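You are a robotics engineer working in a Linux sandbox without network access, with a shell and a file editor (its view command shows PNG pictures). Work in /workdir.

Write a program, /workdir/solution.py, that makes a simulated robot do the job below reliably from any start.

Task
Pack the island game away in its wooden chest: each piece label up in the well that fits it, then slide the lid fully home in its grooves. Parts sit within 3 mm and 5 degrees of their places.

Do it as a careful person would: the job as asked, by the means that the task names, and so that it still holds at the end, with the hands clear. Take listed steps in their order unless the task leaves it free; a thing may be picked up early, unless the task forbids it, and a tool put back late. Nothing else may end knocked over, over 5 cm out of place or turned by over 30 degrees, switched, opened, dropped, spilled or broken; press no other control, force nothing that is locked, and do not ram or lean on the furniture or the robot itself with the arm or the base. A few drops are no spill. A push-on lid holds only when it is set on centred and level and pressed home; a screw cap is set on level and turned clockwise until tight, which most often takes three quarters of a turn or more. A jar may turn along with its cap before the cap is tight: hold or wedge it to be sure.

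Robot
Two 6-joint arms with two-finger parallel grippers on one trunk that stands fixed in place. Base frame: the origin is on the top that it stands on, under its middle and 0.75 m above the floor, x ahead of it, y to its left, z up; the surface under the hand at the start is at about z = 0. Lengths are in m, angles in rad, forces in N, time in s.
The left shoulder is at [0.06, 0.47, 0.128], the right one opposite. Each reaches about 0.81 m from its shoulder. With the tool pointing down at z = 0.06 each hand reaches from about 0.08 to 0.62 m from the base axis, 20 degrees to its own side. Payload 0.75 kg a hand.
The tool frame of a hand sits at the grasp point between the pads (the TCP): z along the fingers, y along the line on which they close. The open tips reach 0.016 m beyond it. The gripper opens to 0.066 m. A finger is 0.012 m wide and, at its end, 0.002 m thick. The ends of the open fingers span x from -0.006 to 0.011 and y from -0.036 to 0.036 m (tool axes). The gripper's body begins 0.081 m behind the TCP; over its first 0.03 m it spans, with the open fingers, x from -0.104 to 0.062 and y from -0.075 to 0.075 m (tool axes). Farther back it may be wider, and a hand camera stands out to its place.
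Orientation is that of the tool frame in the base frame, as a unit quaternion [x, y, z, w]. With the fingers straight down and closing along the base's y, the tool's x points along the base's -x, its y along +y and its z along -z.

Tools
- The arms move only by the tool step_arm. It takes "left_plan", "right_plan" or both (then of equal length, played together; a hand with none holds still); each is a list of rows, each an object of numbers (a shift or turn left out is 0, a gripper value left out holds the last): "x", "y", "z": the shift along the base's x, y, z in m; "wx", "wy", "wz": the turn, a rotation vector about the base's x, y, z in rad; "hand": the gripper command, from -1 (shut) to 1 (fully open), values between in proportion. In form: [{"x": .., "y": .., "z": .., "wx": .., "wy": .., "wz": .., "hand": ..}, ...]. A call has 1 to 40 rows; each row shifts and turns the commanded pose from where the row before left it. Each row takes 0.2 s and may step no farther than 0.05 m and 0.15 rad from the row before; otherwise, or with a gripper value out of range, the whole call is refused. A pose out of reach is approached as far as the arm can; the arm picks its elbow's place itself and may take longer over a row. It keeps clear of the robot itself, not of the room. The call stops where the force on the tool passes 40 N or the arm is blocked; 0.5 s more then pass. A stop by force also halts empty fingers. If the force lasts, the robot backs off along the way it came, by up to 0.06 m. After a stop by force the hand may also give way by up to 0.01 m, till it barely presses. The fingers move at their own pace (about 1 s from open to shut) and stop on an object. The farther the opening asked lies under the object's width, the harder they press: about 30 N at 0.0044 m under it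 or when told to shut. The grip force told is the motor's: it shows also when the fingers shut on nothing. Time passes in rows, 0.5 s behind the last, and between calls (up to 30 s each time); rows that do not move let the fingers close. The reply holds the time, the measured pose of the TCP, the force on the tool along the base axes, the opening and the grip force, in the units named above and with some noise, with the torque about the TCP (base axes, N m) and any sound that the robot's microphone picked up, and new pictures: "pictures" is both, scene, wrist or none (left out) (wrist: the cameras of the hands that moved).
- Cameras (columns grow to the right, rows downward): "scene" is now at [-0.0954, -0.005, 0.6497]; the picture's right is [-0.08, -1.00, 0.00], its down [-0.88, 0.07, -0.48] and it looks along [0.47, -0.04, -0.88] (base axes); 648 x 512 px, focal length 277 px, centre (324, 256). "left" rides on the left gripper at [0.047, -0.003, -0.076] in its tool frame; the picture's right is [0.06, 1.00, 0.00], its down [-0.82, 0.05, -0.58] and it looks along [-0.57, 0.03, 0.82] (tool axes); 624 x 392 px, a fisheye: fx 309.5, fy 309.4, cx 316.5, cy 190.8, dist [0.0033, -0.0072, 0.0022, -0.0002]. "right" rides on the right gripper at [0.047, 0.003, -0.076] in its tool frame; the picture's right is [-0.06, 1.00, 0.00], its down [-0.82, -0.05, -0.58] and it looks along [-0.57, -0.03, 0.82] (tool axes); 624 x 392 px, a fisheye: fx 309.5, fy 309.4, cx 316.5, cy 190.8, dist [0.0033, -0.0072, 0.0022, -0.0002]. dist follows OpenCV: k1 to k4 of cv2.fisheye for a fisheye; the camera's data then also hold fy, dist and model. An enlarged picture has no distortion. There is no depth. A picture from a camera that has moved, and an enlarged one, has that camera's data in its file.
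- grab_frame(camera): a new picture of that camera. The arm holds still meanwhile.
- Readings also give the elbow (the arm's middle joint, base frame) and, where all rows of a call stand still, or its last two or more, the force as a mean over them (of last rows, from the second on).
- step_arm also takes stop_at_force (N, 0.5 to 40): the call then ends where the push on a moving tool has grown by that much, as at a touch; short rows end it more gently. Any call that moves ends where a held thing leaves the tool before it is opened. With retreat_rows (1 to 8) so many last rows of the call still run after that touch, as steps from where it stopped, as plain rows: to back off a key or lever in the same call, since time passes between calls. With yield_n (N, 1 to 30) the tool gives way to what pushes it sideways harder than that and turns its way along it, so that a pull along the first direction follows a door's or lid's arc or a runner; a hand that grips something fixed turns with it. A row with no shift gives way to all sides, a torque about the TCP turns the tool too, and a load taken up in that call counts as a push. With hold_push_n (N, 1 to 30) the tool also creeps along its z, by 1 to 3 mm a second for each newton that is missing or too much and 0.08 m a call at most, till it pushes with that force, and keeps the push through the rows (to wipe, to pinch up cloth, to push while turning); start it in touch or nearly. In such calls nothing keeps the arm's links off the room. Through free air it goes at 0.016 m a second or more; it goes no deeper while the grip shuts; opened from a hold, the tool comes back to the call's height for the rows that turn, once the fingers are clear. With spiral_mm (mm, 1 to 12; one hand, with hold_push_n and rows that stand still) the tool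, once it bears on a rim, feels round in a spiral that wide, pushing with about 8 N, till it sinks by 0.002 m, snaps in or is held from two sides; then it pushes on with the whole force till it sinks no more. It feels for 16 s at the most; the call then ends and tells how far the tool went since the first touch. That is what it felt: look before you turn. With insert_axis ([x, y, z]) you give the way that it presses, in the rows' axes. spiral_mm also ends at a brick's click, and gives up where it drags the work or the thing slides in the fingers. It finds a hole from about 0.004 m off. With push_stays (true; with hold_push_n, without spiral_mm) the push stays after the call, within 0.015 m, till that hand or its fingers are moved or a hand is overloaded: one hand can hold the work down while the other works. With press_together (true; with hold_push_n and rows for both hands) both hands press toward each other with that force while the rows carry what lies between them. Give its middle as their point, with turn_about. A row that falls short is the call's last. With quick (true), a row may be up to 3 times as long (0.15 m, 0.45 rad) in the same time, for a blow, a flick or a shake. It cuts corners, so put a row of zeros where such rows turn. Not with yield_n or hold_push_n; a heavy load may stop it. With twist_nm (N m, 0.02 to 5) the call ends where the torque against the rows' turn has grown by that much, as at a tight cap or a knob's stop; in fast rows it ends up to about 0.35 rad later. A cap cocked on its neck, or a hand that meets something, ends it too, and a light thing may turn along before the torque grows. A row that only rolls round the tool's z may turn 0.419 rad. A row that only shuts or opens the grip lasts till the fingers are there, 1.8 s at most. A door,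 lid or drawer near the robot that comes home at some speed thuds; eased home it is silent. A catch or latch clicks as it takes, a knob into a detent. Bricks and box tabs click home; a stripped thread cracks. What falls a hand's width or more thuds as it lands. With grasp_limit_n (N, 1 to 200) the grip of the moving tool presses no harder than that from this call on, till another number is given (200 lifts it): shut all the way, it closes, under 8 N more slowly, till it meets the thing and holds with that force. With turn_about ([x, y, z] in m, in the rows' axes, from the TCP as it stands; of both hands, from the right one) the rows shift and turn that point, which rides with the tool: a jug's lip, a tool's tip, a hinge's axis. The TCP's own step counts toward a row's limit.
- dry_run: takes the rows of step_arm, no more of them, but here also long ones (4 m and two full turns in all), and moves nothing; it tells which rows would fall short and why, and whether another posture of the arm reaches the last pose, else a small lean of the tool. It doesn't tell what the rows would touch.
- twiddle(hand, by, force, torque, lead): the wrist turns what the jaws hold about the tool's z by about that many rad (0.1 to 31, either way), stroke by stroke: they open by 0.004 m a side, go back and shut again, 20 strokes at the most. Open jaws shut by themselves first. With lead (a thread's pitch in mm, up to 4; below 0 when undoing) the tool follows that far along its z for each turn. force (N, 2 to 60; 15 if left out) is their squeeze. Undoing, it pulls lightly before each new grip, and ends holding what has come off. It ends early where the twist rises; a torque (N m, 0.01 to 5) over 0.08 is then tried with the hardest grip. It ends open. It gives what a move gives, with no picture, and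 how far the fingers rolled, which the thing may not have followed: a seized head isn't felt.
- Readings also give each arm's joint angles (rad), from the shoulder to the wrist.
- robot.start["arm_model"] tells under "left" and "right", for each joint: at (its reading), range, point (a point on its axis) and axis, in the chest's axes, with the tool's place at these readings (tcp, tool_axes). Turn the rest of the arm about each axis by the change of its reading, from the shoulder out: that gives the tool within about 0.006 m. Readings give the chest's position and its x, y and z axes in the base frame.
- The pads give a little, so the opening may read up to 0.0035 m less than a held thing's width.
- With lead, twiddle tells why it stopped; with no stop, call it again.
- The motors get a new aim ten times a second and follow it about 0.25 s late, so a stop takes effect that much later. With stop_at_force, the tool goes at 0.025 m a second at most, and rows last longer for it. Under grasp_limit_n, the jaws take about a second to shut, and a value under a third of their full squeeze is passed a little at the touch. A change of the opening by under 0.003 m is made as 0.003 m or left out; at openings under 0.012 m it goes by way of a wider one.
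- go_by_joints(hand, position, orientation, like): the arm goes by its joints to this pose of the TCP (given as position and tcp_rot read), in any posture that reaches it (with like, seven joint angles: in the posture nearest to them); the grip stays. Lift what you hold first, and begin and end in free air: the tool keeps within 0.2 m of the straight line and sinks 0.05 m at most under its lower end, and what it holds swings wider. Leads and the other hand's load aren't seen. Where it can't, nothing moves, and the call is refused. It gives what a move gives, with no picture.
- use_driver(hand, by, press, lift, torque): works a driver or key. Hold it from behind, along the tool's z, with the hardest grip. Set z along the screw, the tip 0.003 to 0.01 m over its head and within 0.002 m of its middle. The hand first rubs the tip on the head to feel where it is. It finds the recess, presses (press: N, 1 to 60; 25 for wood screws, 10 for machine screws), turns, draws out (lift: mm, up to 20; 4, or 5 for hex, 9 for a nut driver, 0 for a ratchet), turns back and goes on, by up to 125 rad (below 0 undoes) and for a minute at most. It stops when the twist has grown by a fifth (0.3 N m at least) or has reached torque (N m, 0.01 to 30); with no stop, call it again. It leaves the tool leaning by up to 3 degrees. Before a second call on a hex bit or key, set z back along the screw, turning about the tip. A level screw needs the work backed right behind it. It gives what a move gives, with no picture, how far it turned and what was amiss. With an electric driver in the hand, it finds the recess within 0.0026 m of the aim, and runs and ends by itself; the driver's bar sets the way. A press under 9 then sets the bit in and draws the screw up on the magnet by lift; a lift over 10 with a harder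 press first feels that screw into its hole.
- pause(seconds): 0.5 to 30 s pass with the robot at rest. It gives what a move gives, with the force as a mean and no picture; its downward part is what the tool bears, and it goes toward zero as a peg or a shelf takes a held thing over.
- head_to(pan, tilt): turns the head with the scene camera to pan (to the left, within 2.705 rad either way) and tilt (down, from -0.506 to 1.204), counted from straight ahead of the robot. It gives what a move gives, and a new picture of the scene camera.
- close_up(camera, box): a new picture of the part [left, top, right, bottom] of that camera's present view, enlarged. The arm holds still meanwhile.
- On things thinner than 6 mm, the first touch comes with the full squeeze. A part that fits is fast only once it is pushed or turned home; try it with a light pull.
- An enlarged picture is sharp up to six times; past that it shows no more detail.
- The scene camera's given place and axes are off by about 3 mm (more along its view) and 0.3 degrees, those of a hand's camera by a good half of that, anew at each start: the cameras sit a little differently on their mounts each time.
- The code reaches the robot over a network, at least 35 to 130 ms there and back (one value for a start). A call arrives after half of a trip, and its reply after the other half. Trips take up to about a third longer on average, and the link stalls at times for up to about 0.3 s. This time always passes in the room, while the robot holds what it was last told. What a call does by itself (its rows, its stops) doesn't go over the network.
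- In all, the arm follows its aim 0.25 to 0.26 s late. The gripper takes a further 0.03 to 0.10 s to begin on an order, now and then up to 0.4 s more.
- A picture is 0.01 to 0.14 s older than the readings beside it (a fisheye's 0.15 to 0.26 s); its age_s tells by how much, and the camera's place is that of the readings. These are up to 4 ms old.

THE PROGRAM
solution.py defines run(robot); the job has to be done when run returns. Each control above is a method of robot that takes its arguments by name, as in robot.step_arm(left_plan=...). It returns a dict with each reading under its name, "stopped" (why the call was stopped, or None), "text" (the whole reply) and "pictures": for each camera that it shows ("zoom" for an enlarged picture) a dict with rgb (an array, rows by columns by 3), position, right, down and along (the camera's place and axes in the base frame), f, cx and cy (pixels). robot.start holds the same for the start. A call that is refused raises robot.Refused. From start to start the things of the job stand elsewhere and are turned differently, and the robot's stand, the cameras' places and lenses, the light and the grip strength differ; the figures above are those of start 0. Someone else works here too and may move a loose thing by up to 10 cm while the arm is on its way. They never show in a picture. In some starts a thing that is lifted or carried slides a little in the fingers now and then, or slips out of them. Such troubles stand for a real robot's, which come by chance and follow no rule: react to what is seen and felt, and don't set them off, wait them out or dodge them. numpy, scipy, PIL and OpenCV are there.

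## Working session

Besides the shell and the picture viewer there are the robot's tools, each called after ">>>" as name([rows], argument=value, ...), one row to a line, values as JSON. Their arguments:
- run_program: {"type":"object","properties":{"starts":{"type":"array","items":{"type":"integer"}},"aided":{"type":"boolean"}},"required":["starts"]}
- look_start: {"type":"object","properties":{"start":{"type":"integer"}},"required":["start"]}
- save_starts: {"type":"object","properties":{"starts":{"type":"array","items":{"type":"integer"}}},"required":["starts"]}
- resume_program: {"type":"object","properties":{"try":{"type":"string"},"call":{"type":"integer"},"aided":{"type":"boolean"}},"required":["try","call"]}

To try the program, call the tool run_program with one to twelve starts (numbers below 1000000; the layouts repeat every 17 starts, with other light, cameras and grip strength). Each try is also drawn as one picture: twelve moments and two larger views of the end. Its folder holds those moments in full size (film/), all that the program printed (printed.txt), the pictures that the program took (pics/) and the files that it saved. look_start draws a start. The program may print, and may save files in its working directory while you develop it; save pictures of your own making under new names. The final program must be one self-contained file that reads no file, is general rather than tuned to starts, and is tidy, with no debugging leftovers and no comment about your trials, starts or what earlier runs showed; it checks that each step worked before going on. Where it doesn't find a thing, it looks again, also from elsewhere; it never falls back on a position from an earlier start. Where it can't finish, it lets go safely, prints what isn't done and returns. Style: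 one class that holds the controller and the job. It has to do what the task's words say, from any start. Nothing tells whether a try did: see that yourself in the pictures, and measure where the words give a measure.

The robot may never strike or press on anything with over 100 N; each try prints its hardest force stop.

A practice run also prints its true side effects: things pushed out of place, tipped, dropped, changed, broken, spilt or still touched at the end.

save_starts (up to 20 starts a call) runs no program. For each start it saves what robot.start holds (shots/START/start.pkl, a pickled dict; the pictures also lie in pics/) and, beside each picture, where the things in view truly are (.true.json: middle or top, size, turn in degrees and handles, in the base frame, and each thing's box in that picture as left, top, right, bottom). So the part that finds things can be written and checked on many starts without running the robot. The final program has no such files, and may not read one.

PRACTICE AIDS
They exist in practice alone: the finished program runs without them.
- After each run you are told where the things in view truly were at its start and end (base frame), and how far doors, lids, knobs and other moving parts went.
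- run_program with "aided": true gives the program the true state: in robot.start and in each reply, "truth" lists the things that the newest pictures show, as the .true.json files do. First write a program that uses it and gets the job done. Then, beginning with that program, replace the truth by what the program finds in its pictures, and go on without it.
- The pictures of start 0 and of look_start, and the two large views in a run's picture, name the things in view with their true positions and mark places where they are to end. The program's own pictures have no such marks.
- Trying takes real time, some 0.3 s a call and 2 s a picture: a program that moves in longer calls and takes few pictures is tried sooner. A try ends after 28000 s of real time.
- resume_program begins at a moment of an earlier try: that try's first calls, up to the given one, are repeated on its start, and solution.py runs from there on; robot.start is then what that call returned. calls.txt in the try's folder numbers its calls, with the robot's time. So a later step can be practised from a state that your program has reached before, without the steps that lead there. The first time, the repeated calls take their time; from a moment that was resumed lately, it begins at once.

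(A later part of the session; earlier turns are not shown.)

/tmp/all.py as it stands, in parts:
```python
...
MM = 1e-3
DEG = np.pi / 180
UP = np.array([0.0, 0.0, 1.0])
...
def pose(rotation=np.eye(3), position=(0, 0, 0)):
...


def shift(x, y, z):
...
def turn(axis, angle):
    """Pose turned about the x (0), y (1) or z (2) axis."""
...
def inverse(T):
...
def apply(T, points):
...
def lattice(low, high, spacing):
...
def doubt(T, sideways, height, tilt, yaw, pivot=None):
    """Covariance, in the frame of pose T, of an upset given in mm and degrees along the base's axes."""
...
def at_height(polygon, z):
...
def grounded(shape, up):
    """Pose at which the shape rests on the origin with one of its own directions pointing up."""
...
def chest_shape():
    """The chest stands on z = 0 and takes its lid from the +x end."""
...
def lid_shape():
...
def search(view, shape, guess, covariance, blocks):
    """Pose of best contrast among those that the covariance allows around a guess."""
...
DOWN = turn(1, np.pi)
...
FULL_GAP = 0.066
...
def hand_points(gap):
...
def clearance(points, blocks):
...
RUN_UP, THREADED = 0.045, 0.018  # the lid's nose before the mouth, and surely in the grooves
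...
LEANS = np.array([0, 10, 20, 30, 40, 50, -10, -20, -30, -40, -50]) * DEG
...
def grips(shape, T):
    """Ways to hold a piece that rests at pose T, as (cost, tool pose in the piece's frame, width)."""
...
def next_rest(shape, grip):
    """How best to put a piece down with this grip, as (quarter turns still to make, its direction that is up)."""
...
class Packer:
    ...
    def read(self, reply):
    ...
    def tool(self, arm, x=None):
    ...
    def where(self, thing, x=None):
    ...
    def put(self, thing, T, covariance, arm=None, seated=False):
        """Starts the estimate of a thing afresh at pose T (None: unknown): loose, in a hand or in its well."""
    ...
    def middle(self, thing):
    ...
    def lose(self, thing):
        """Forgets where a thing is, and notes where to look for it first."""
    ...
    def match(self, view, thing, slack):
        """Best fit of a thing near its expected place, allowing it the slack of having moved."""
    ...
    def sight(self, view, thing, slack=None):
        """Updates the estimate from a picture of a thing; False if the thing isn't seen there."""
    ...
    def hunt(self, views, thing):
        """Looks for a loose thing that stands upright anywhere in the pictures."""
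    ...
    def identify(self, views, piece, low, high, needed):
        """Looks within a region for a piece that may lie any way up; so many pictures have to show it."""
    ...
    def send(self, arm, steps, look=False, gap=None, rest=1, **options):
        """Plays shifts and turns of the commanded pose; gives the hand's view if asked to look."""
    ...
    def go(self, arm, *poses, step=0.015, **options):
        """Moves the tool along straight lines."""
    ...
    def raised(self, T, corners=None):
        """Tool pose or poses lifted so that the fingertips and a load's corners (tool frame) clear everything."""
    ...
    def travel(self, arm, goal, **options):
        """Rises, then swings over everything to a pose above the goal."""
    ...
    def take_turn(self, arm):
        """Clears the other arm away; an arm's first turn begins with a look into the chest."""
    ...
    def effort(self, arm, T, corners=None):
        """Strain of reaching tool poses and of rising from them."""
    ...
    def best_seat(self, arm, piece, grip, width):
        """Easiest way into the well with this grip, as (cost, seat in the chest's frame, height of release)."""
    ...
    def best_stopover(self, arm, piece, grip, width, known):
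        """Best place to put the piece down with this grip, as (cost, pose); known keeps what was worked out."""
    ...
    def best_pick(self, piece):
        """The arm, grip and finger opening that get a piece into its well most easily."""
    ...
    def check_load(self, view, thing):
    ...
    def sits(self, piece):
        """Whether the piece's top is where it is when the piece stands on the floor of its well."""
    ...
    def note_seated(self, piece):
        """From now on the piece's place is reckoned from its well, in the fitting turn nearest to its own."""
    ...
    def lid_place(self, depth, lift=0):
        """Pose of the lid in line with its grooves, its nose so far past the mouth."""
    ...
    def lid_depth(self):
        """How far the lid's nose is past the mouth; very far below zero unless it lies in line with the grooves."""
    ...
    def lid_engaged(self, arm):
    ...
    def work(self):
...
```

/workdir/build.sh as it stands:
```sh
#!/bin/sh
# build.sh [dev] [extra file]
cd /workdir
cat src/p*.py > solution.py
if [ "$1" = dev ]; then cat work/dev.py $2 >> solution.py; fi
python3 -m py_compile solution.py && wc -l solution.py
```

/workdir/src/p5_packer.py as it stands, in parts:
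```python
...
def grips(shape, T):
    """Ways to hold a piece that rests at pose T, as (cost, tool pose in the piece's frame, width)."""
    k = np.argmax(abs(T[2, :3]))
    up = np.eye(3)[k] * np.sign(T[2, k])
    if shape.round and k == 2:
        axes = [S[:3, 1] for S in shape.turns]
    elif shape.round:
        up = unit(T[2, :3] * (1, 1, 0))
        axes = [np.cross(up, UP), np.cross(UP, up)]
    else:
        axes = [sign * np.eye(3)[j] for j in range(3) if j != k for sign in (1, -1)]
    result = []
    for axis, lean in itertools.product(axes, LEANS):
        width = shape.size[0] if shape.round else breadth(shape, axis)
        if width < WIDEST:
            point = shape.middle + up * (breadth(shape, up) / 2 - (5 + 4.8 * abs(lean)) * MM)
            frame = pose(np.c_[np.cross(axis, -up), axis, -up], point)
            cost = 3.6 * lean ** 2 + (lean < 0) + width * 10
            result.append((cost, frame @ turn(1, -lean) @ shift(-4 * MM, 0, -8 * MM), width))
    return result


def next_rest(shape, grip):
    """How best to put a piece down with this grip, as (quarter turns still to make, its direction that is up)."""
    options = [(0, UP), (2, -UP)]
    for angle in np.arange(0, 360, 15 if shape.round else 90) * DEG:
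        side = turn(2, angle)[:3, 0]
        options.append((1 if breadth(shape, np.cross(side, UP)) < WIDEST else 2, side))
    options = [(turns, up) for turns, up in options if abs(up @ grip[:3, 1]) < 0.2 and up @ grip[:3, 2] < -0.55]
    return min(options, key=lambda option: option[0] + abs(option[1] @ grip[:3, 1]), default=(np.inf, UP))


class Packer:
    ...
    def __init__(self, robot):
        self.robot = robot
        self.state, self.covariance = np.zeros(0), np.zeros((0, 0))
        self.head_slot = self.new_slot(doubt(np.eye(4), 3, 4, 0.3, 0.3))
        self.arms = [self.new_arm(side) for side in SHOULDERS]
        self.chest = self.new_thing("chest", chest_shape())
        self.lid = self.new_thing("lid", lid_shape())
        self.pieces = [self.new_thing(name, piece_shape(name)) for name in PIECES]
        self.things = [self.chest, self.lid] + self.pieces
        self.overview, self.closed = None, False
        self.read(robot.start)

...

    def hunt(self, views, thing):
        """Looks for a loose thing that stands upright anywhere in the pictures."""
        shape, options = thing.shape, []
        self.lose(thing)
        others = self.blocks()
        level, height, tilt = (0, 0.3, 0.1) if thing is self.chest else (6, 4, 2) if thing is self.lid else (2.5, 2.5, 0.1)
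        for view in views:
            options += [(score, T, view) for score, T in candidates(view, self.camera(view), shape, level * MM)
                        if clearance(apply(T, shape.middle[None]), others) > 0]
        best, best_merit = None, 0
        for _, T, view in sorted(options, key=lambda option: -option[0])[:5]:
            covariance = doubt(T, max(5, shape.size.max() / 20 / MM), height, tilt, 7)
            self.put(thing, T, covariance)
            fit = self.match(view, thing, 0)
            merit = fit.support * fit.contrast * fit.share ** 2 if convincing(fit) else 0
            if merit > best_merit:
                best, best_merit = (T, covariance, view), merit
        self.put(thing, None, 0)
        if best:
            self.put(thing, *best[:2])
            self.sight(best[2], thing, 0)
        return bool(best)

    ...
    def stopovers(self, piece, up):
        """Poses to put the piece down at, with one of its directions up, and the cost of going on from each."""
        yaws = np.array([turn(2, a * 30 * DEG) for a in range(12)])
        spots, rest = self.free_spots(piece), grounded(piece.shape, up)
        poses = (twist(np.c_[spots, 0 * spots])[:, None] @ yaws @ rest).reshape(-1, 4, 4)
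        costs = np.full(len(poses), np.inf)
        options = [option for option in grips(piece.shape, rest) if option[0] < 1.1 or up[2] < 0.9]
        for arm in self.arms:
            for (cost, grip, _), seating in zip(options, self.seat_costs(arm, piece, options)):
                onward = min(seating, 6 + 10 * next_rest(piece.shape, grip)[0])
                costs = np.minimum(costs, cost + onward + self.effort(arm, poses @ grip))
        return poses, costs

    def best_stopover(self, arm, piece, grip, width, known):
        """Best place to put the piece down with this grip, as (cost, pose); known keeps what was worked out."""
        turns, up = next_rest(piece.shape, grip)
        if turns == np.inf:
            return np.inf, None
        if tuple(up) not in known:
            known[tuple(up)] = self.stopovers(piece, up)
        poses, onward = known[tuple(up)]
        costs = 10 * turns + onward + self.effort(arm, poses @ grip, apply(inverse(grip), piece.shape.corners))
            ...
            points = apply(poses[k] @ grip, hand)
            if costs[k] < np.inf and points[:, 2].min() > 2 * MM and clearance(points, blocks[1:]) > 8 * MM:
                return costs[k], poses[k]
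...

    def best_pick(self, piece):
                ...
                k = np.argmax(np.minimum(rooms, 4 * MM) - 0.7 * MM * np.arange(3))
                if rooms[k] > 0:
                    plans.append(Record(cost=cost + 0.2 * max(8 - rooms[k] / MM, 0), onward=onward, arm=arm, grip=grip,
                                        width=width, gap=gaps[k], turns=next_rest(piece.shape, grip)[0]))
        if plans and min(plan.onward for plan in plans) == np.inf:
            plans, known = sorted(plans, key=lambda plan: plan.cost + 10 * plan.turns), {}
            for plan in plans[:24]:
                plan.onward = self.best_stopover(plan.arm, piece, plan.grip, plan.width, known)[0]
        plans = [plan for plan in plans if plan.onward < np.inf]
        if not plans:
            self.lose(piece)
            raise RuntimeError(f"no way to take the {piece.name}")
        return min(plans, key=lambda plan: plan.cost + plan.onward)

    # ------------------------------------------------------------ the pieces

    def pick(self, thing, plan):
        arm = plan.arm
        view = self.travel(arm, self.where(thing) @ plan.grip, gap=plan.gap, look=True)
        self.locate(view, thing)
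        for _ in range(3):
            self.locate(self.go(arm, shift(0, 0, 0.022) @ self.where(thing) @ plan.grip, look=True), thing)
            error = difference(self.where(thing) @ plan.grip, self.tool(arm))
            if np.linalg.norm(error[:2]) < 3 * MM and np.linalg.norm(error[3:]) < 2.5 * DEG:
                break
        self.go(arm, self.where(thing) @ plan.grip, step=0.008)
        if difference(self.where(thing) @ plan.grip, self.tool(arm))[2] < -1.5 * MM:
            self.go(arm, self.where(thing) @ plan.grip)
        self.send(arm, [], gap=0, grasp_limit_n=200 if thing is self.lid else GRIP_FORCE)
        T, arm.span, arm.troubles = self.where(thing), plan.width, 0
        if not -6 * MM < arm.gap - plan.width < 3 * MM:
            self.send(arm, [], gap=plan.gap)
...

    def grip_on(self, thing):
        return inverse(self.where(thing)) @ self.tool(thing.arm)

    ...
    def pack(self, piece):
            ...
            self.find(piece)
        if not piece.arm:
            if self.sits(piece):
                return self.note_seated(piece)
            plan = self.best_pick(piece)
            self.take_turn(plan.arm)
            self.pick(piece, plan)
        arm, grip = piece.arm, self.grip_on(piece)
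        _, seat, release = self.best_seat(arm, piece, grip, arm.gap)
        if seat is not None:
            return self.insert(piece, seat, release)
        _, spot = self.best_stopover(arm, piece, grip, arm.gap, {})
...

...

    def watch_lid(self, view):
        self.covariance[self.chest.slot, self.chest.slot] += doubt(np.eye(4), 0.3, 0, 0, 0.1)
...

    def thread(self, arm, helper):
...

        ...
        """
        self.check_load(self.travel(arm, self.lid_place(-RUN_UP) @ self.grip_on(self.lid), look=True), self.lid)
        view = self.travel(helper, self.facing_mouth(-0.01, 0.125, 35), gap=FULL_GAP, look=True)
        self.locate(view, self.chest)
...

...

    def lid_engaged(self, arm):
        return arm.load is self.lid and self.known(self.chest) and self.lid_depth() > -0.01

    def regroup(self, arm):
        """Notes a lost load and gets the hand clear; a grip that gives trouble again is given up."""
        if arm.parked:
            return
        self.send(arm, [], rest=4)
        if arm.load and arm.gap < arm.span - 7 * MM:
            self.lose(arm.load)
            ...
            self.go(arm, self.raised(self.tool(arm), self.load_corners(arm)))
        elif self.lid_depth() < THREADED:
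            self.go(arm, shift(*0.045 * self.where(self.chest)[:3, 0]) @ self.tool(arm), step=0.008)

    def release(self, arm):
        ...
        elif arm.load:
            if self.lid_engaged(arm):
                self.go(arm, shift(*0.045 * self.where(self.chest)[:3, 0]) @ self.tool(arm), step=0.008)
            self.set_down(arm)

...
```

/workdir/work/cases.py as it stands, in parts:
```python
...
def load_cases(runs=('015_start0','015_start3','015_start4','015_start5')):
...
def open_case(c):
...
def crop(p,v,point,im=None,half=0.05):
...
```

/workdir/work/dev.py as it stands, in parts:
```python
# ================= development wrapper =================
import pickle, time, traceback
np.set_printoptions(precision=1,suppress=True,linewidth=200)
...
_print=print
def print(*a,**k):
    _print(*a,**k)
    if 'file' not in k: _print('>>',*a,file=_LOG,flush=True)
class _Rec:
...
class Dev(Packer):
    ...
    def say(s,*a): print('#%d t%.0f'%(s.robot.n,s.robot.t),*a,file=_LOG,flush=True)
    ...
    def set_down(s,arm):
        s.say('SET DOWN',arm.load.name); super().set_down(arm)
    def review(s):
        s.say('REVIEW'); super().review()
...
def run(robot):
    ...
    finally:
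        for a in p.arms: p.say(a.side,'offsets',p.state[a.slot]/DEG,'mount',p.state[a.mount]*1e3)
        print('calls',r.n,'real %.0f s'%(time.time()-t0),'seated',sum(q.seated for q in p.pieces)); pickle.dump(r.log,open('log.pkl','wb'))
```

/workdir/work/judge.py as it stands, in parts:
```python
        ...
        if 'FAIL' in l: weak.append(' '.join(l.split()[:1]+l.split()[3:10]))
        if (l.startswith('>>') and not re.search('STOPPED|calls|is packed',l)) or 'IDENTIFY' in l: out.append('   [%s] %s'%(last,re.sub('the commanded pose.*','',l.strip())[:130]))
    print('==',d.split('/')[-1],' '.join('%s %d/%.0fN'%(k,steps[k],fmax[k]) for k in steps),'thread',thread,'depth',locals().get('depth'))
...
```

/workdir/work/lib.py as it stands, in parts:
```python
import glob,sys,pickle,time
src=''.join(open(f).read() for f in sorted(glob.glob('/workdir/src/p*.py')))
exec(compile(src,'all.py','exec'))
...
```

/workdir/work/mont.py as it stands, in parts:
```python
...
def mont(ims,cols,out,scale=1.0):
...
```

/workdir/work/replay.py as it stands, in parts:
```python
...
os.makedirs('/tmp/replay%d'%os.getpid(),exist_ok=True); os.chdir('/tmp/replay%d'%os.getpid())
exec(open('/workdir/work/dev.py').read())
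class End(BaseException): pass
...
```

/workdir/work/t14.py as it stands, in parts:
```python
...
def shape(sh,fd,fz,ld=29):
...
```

View /tmp/m.png

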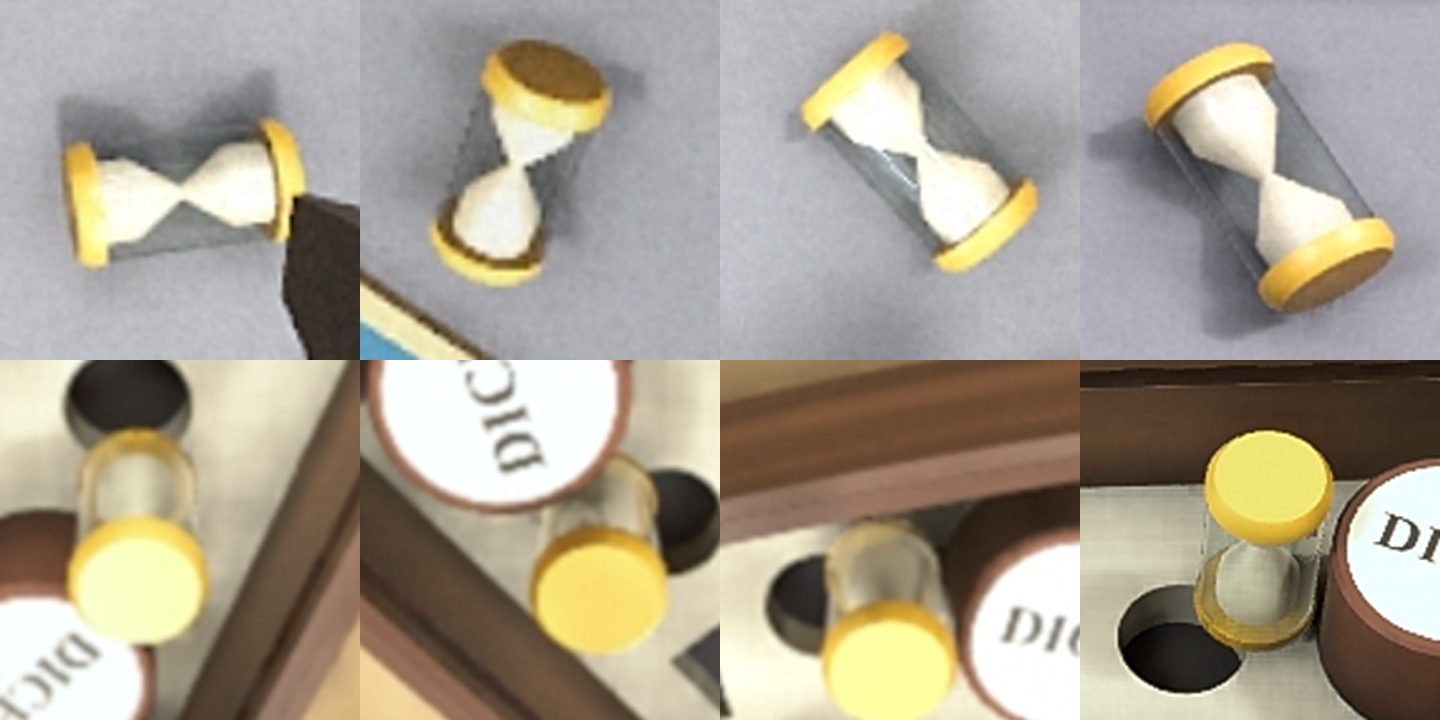

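```bash
cd /workdir && cat > work/rep.py <<'E'
def rep(f,pairs):
    f='/workdir/src/'+{'1':'p1_geometry','2':'p2_shapes','3':'p3_vision','4':'p4_arm','5':'p5_packer'}[str(f)]+'.py'
    s=open(f).read()
    for a,b in pairs:
        assert s.count(a)==1,(s.count(a),a)
        s=s.replace(a,b)
    open(f,'w').write(s)
E
python3 - <<'E'
exec(open('/workdir/work/rep.py').read())
rep(5,[
('''    for axis, lean in itertools.product(axes, LEANS):''','''    for axis, lean, shallow in itertools.product(axes, LEANS, (False, True)):'''),
('''            cost = 3.6 * lean ** 2 + (lean < 0) + width * 10
            result.append((cost, frame @ turn(1, -lean) @ shift(-4 * MM, 0, -8 * MM), width))''',
'''            cost = 3.6 * lean ** 2 + (lean < 0) + width * 10 + 4 * shallow
            result.append((cost, frame @ turn(1, -lean) @ shift(-4 * MM, 0, -(8 + 5 * shallow) * MM), width))'''),
('''    options = [(0, UP), (2, -UP)]
''','''    options = [(0, UP), (2 * shape.label.any(), -UP)]
'''),
('''        options = [option for option in grips(piece.shape, rest) if option[0] < 1.1 or up[2] < 0.9]
''','''        options = [option for option in grips(piece.shape, rest) if option[0] < (1.1 if up[2] > 0.9 else 4)]
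'''),
('''                if rooms[k] > 0:
                    plans.append(Record(cost=cost + 0.2 * max(8 - rooms[k] / MM, 0), onward=onward, arm=arm, grip=grip,
                                        width=width, gap=gaps[k], turns=next_rest(piece.shape, grip)[0]))
''','''                if rooms[k] > -3 * MM:
                    cost += np.interp(rooms[k] / MM, (-3, 0, 8), (50, 1.6, 0))
                    plans.append(Record(cost=cost, onward=onward, arm=arm, grip=grip, width=width, gap=gaps[k],
                                        turns=next_rest(piece.shape, grip)[0]))
'''),
('''        if plans and min(plan.onward for plan in plans) == np.inf:
            plans, known = sorted(plans, key=lambda plan: plan.cost + 10 * plan.turns), {}
            for plan in plans[:24]:
                plan.onward = self.best_stopover(plan.arm, piece, plan.grip, plan.width, known)[0]
''','''        if min((plan.cost + plan.onward for plan in plans), default=0) > 6:
            known = {}
            for plan in sorted(plans, key=lambda plan: plan.cost + 10 * plan.turns)[:24]:
                if plan.onward == np.inf:
                    plan.onward = 3 + self.best_stopover(plan.arm, piece, plan.grip, plan.width, known)[0]
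'''),
])
E
cat > work/t10.py <<'E'
exec(open('/workdir/work/cases.py').read())
C=load_cases(); ims=[]
for k in [int(a) for a in sys.argv[1:]]:
    p,piece,place,views,t,centre=open_case(C[k][1]); t0=time.time()
    p.lid.shape=lid_shape(); p.chest.shape=chest_shape()
    for a in p.arms: a.load=None
    for v in views: p.sight(v,p.chest)
    ok=p.identify(views,piece,place[:2]-0.18,place[:2]+0.18,2)
    if not ok: print(k,piece.name,'NOT FOUND'); continue
    T=p.where(piece); fits=[p.match(v,piece,0) for v in views]
    e=apply(p.where(p.chest),p.chest.shape.middle)-pickle.loads(C[k][1])[4]['wooden game chest']['centre']
    print(k,piece.name[:5],'err',((p.middle(piece)-t['centre']-e)*1e3).round(0),'tilt %.0f true %d'%(np.arccos(T[2,2])/DEG,t['tilt']),' '.join('%.2f/%.2f%s'%(f.support,f.contrast,'B'*bool(f.blank)) if f else '-' for f in fits),'%.0fs'%(time.time()-t0),end=' ')
    try:
        if p.sits(piece): print('sits'); continue
        p.overview=views[-1]; p.free_spots=lambda piece: at_height(lattice((0.15,0.18),(0.42,0.33),0.03),0.005)
        t0=time.time(); plan=p.best_pick(piece); print(plan.arm.side,'w%.0f gap%.0f cost %.1f onward %.1f turns %s %.0fs'%(plan.width*1e3,plan.gap*1e3,plan.cost,plan.onward,plan.turns,time.time()-t0),flush=True)
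    except RuntimeError as e: print(e,flush=True)
E
export OMP_NUM_THREADS=1; (python3 work/t10.py 0 2 4 5 6 8 9 11 > /tmp/t10a.txt 2>&1 & python3 work/t10.py 12 14 16 17 18 19 22 23 > /tmp/t10b.txt 2>&1; wait); cat /tmp/t10a.txt /tmp/t10b.txt
```

```text
0 ship  err [ 2.  2. -0.] tilt 89 true 89 0.61/0.49 0.85/0.67 0.79/0.67 0.73/0.66 13s left w54 gap66 cost 0.5 onward 21.3 turns 1 0s
2 coin  err [-0. -3. -3.] tilt 76 true 74 0.84/0.54 0.83/0.42 0.75/0.53 0.82/0.39 12s right w34 gap50 cost 7.5 onward 6.8 turns 0 0s
4 dice  err [-6.  0.  2.] tilt 90 true 89 0.93/0.66 0.79/0.55 - - 10s left w46 gap62 cost 3.5 onward 9.5 turns 0 1s
5 tide  err [-1.  1.  1.] tilt 91 true 89 0.80/0.61 0.81/0.50 0.79/0.56 0.87/0.61 13s left w44 gap60 cost 3.3 onward 21.0 turns 1 0s
6 ship  err [-0. -0.  0.] tilt 18 true 18 0.92/0.65 0.80/0.48 0.82/0.57 0.94/0.65 14s left w54 gap66 cost 1.2 onward 1.9 turns 0 0s
8 coin  err [-0. -1. -0.] tilt 2 true 0 0.33/0.28 0.66/0.37 0.59/0.38 0.87/0.54 13s right w34 gap40 cost 1.9 onward 0.0 turns 0 1s
9 map t err [ 0. -0.  1.] tilt 30 true 30 0.94/0.67 0.83/0.56 0.80/0.61 0.94/0.69 16s left w44 gap60 cost 7.8 onward 4.6 turns 0 0s
11 pawn  err [-1.  3. -2.] tilt 179 true 180 0.92/0.66 0.86/0.68 0.89/0.69 0.74/0.58 11s left w40 gap56 cost 3.2 onward 21.5 turns 1 0s
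12 coin  err [-1.  0.  7.] tilt 2 true 0 0.50/0.36 0.78/0.44 0.68/0.46 0.66/0.40 12s right w34 gap50 cost 0.3 onward 0.0 turns 0 1s
14 dice  err [-2.  1. -2.] tilt 91 true 89 0.90/0.60 0.67/0.53 0.90/0.69 0.67/0.51 10s left w46 gap62 cost 7.1 onward 9.5 turns 0 0s
16 sand  err [ 0. -1.  1.] tilt 89 true 90 0.87/0.53 0.92/0.49 0.88/0.68 0.67/0.43 12s right w24 gap40 cost 3.0 onward 9.3 turns 0 1s
17 ship  err [-1.  1.  0.] tilt 45 true 47 0.72/0.55 0.87/0.52 0.68/0.43 0.84/0.58 15s left w54 gap60 cost 26.0 onward 5.3 turns 0 0s
18 pawn  err [ 0.  0. -0.] tilt 28 true 29 0.89/0.69 0.79/0.60 0.91/0.66 0.94/0.69 13s left w40 gap46 cost 1.8 onward 0.3 turns 0 0s
19 coin  err [ 0. -1. -1.] tilt 36 true 37 0.77/0.42 0.73/0.38 0.82/0.46 0.90/0.45 13s right w34 gap40 cost 2.0 onward 0.0 turns 0 1s
22 tide  err [-1. -0.  0.] tilt 46 true 48 0.82/0.52 0.71/0.48 0.87/0.57 0.86/0.60 15s no way to take the tide card box
23 sand  err [-1.  1. -0.] tilt 0 true 0 0.88/0.52 0.72/0.60 0.70/0.50 0.86/0.65 10s right w24 gap30 cost 0.9 onward 0.0 turns 0 1s
```

```bash
cd /workdir && cat > /tmp/x.py <<'E'
exec(open('/workdir/work/cases.py').read())
C=load_cases(); ims=[]
for k in (22,17,9):
    p,piece,place,views,t,centre=open_case(C[k][1]); print(t)
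    ims+=[cv2.resize(crop(p,v,centre,half=0.07),None,fx=1.6,fy=1.6,interpolation=cv2.INTER_CUBIC) for v in views]
mont(ims,4,'/tmp/m.png')
E
python3 /tmp/x.py; python3 work/t11.py 22 | cut -c1-150 | head -30
```

```text
{'name': 'tide card box', 'centre': [0.255, -0.007, 0.033], 'size': [0.021, 0.062, 0.044], 'yaw': 92.0, 'tilt': 48, 'foot_top_z': [0.01, 0.055]}
{'name': 'ship box', 'centre': [0.25, 0.049, 0.03], 'size': [0.036, 0.054, 0.036], 'yaw': 92.0, 'tilt': 47, 'foot_top_z': [0.005, 0.056]}
{'name': 'map tile box', 'centre': [0.343, 0.009, 0.033], 'size': [0.084, 0.044, 0.04], 'yaw': -89.0, 'tilt': 30, 'foot_top_z': [0.005, 0.062]}
22 tide card box [[ 1.   -0.02  0.03  0.26]
 [ 0.03  0.69 -0.72  0.01]
 [-0.01  0.72  0.69  0.02]] in chest [-18.63 -30.33  33.09] sits False
err [-1. -0.  0.] tilt 46 true 48
```

View /tmp/m.png

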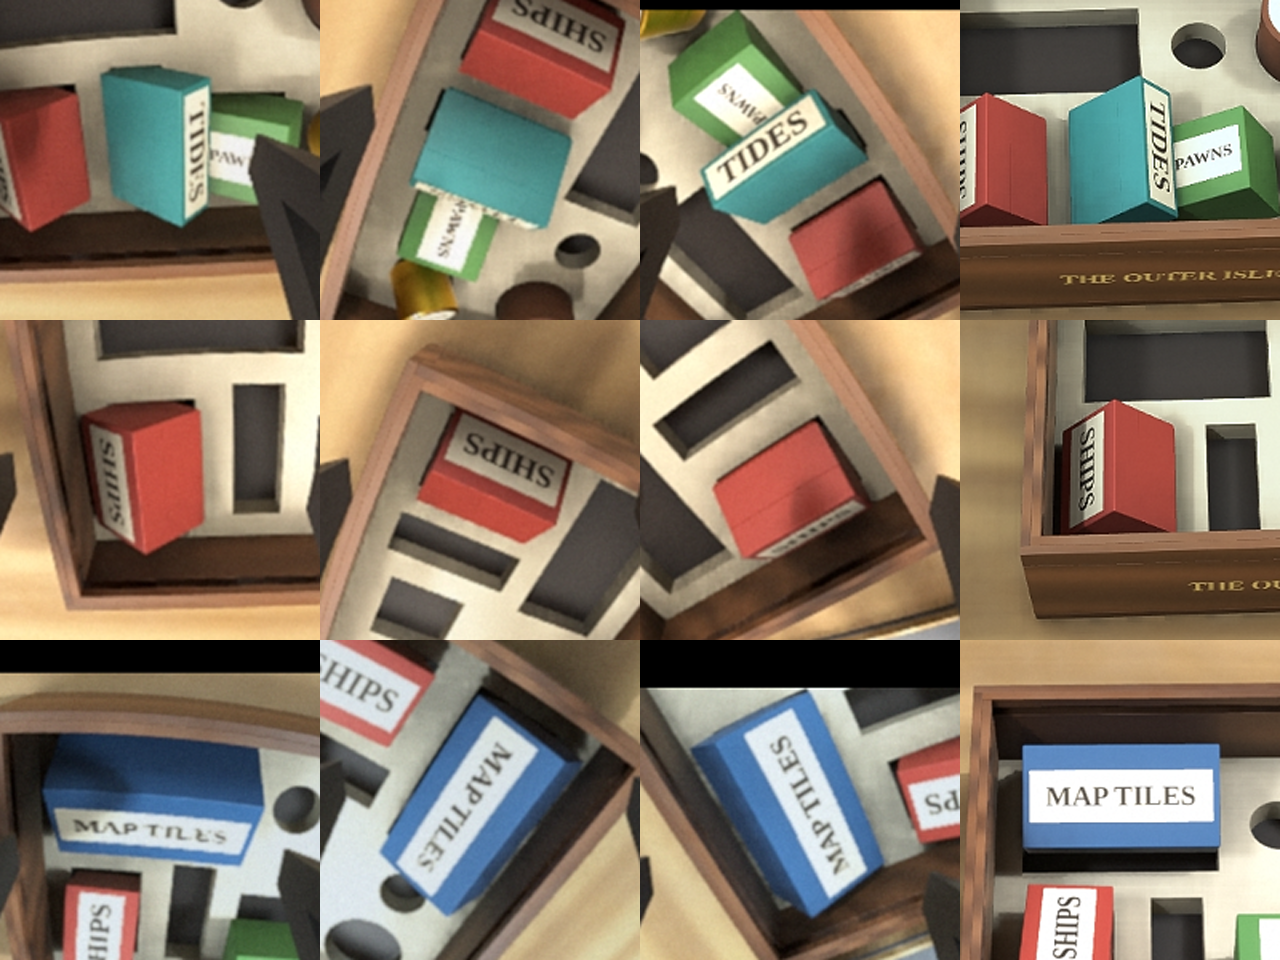

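```bash
cd /workdir && python3 - <<'E'
exec(open('/workdir/work/rep.py').read())
rep(5,[
('''    def hunt(self, views, thing):
        """Looks for a loose thing that stands upright anywhere in the pictures."""
        shape, options = thing.shape, []
        self.lose(thing)
        others = self.blocks()
        level, height, tilt = (0, 0.3, 0.1) if thing is self.chest else (6, 4, 2) if thing is self.lid else (2.5, 2.5, 0.1)
''','''    def hunt(self, views, thing):
        """Looks for a loose thing that stands upright anywhere in the pictures; the lid may also lean on something."""
        stances = {"chest": [(0, 0.3, 0.1)], "lid": [(6, 4, 2), (30, 12, 8), (60, 10, 3)]}
        return any(self.hunt_at(views, thing, *stance) for stance in stances.get(thing.name, [(2.5, 2.5, 0.1)]))

    def hunt_at(self, views, thing, level, height, tilt):
        """Looks for a thing at a level (mm), give or take some height (mm) and tilt (degrees)."""
        shape, options = thing.shape, []
        self.lose(thing)
        others = self.blocks()
'''),
('''        plans = [plan for plan in plans if plan.onward < np.inf]
        if not plans:
            self.lose(piece)
            raise RuntimeError(f"no way to take the {piece.name}")
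        return min(plans, key=lambda plan: plan.cost + plan.onward)
''','''        plans = [plan for plan in plans if plan.onward < np.inf]
        return min(plans, key=lambda plan: plan.cost + plan.onward, default=None)

    def best_stroke(self, piece):
        """An arm and the ends of a level stroke that tips or pushes a piece toward free room; it varies a little."""
        corners, blocks = apply(self.where(piece), piece.shape.corners), self.blocks(piece)
        top = corners[:, 2].max()
        aim, hand, strokes = corners[corners[:, 2] > top - 6 * MM].mean(0), hand_points(0), []
        for angle, depth in itertools.product(np.arange(16) * np.pi / 8, (6 * MM, 12 * MM)):
            frame = shift(*aim[:2], top - depth) @ turn(2, angle)
            along = apply(inverse(frame), corners[corners[:, 2] > top - depth - 8 * MM])[:, 1].min()
            gain = clearance(apply(frame, [(0, 0.035, 0)]), blocks[1:] + [-blocks[0]])
            for arm, lean, spin in itertools.product(self.arms, (0, 20, -20), (0, np.pi)):
                hold = turn(2, spin) @ DOWN @ turn(1, lean * DEG) @ shift(-3 * MM, 0, -0.016)
                ends = np.array([frame @ shift(0, y, 0) @ hold for y in (along - 0.01, max(along + 0.025, 0.015))])
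                cost = self.effort(arm, ends).max() - 100 * (min(gain, 0.02) + depth) + 2 * self.chance.random()
                if cost < np.inf and min(clearance(apply(T, hand), blocks) for T in ends) > 0:
                    strokes.append((cost, arm, ends))
        if not strokes:
            self.lose(piece)
            raise RuntimeError(f"no way to take or move the {piece.name}")
        return min(strokes, key=lambda stroke: stroke[0])[1:]
'''),
('''    def grip_on(self, thing):''','''    def dislodge(self, piece):
        """Strokes a piece that can't be gripped where it lies with the shut fingers."""
        arm, (start, end) = self.best_stroke(piece)
        self.take_turn(arm)
        self.sight(self.travel(arm, start, gap=0, look=True), piece)
        self.lose(piece)
        self.go(arm, shift(0, 0, 0.02) @ start, start, end, step=0.005)
        self.go(arm, self.raised(self.tool(arm)))

    def grip_on(self, thing):'''),
('''        if not piece.arm:
            if self.sits(piece):
                return self.note_seated(piece)
            plan = self.best_pick(piece)
''','''        if not piece.arm:
            if self.where(piece)[2, 2] < -0.5 and not piece.shape.label.any():  # either end may be up
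                T = self.where(piece) @ shift(0, 0, piece.shape.size[2]) @ turn(0, np.pi)
                self.put(piece, T, doubt(T, 3, 3, 2, 2))
            if self.sits(piece):
                return self.note_seated(piece)
            plan = self.best_pick(piece)
            if plan is None:
                return self.dislodge(piece)
'''),
('''        self.overview, self.closed = None, False
''','''        self.overview, self.closed, self.chance = None, False, np.random.default_rng(0)
'''),
('''        self.check_load(self.travel(arm, self.lid_place(-RUN_UP) @ self.grip_on(self.lid), look=True), self.lid)
''','''        self.back_out(arm)
        self.check_load(self.travel(arm, self.lid_place(-RUN_UP) @ self.grip_on(self.lid), look=True), self.lid)
'''),
('''    def lid_engaged(self, arm):
        return arm.load is self.lid and self.known(self.chest) and self.lid_depth() > -0.01

''',''),
('''    def watch_lid(self, view):''','''    def lid_engaged(self, arm):
        return arm.load is self.lid and self.known(self.chest) and self.lid_depth() > -0.01

    def back_out(self, arm):
        """Draws the lid's nose out of the mouth, if it is in it, so that the lid can be lifted."""
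        if self.lid_engaged(arm):
            self.go(arm, shift(*RUN_UP * self.where(self.chest)[:3, 0]) @ self.tool(arm), step=0.008)

    def watch_lid(self, view):'''),
('''        elif self.lid_depth() < THREADED:
            self.go(arm, shift(*0.045 * self.where(self.chest)[:3, 0]) @ self.tool(arm), step=0.008)
''','''        elif self.lid_depth() < THREADED:
            self.back_out(arm)
'''),
('''            if self.lid_engaged(arm):
                self.go(arm, shift(*0.045 * self.where(self.chest)[:3, 0]) @ self.tool(arm), step=0.008)
            self.set_down(arm)''','''            self.back_out(arm)
            self.set_down(arm)'''),
('blocks[1:] + [-blocks[0]])','blocks[1:])'),
])
E
cat > work/sab1.py <<'E'
class Sab(Dev):
    """drops every piece once"""
    def pick(s,thing,plan):
        T0=s.where(thing); super().pick(thing,plan)
        if thing.name in s.done or thing is s.lid: return
        rng=s.rng; arm=plan.arm; g=s.grip_on(thing)
        if s.inchest:
            if s.best_seat(arm,thing,g,arm.gap)[1] is None: return
            T=s.where(s.chest)@thing.shape.seat@shift(*rng.normal(size=2)*0.009,0.075)
            T=min((T@S for S in thing.shape.turns),key=lambda T:s.effort(arm,T@g)); s.travel(arm,T@g)
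        else:
            opts=[]
            for k in range(300):
                R=turn(2,rng.uniform(0,6.3))@turn(rng.integers(2),rng.choice([-1,1])*62*DEG)
                T=shift(*(0.5*T0[:2,3]+0.5*np.array([0.33,np.sign(T0[1,3])*0.25])+rng.normal(size=2)*0.03),0.02 if thing.shape.round else 0.04)@grounded(thing.shape,R[2,:3])
                T=shift(*T[:3,3])@turn(2,rng.uniform(0,6.3))@pose(T[:3,:3])
                e=s.effort(arm,T@g)
                if e<np.inf and clearance(apply(T@g,hand_points(0.066)),s.blocks(thing))>0.012 and clearance(apply(T,thing.shape.middle[None]),s.blocks(thing)[1:])>0.05: opts.append((e+rng.uniform(0,1),T))
            if opts:
                T=min(opts,key=lambda o:o[0])[1]; s.travel(arm,T@g); s.go(arm,T@g)
            else: s.travel(arm,T0@g)
        s.done.add(thing.name); s.send(arm,[],gap=FULL_GAP,rest=6); s.go(arm,shift(0,0,0.03)@s.tool(arm)); s.send(arm,[],gap=0)
        s.put(thing,shift(0,0,-0.03)@s.where(thing),np.eye(6)*1e-4); s.lose(thing)
        raise RuntimeError('SABOTAGE '+thing.name)
def run(robot):
    r=_Rec(robot); t0=time.time(); p=Sab(r); p.done=set(); p.rng=np.random.default_rng(int(robot.start['left_wrist_force'][0]*1e3+1e5+robot.start['right_wrist_force'][2]*10))
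    p.inchest=MODE
    try: p.work()
    except Exception: traceback.print_exc(file=__import__('sys').stdout)
    finally:
        _print('calls',r.n,'real %.0f s'%(time.time()-t0),'seated',sum(q.seated for q in p.pieces)); pickle.dump(r.log,open('log.pkl','wb'))
E
python3 - <<'E'
d=open('/workdir/work/dev.py').read()
d=d.replace("""    _print(*a,**k)
    if 'file' not in k: _print('>>',*a,file=_LOG,flush=True)""","""    if 'file' in k or re.match('calls|Not done|The game',str(a[0])) or LOUD: _print(*a,**k)
    if 'file' not in k: _print('>>',*a,file=_LOG,flush=True)""")
d=d.replace("import pickle, time, traceback","import pickle, time, traceback, re\nLOUD=False")
d=d.replace("    def review(s):","""    def dislodge(s,piece):
        s.say('DISLODGE',piece.name); super().dislodge(piece)
    def review(s):""")
open('/workdir/work/dev.py','w').write(d)
j=open('/workdir/work/judge.py').read()
j=j.replace("or 'IDENTIFY' in l:","or re.search('IDENTIFY|DISLODGE|PUT DOWN|SET DOWN',l) and len(sys.argv)>3:")
open('/workdir/work/judge.py','w').write(j)
E
(echo "MODE=True"; cat work/sab1.py) > /tmp/sab.py; ./build.sh dev /tmp/sab.py
cat > /tmp/x.py <<'E'
exec(open('/workdir/work/cases.py').read())
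C=load_cases()
for k in (22,17):
    p,piece,place,views,t,centre=open_case(C[k][1]); p.chance=np.random.default_rng(0)
    p.lid.shape=lid_shape(); p.chest.shape=chest_shape()
    for a in p.arms: a.load=None
    for v in views: p.sight(v,p.chest)
    p.identify(views,piece,place[:2]-0.18,place[:2]+0.18,2)
    for i in range(3):
        t0=time.time(); arm,ends=p.best_stroke(piece); print(arm.side,[apply(inverse(p.where(p.chest))@T,(0.003,0,0.016))*1e3 for T in ends],time.time()-t0)
E
python3 /tmp/x.py
```

```text
1661 solution.py
left [array([20.45, -1.66, 44.1 ]), array([-20.95, -40.42,  44.11])] 0.27782559394836426
left [array([20.45, -1.66, 44.1 ]), array([-20.95, -40.42,  44.11])] 0.28270459175109863
left [array([20.45, -1.66, 44.1 ]), array([-20.95, -40.42,  44.11])] 0.27498412132263184
left [array([-86.84, -32.61,  43.84]), array([-51.85, -33.76,  43.83])] 0.2473468780517578
left [array([-95.22, -24.24,  43.85]), array([-62.3 , -39.16,  43.84])] 0.24280142784118652
left [array([-95.22, -24.24,  43.85]), array([-62.3 , -39.16,  43.84])] 0.24669456481933594
```

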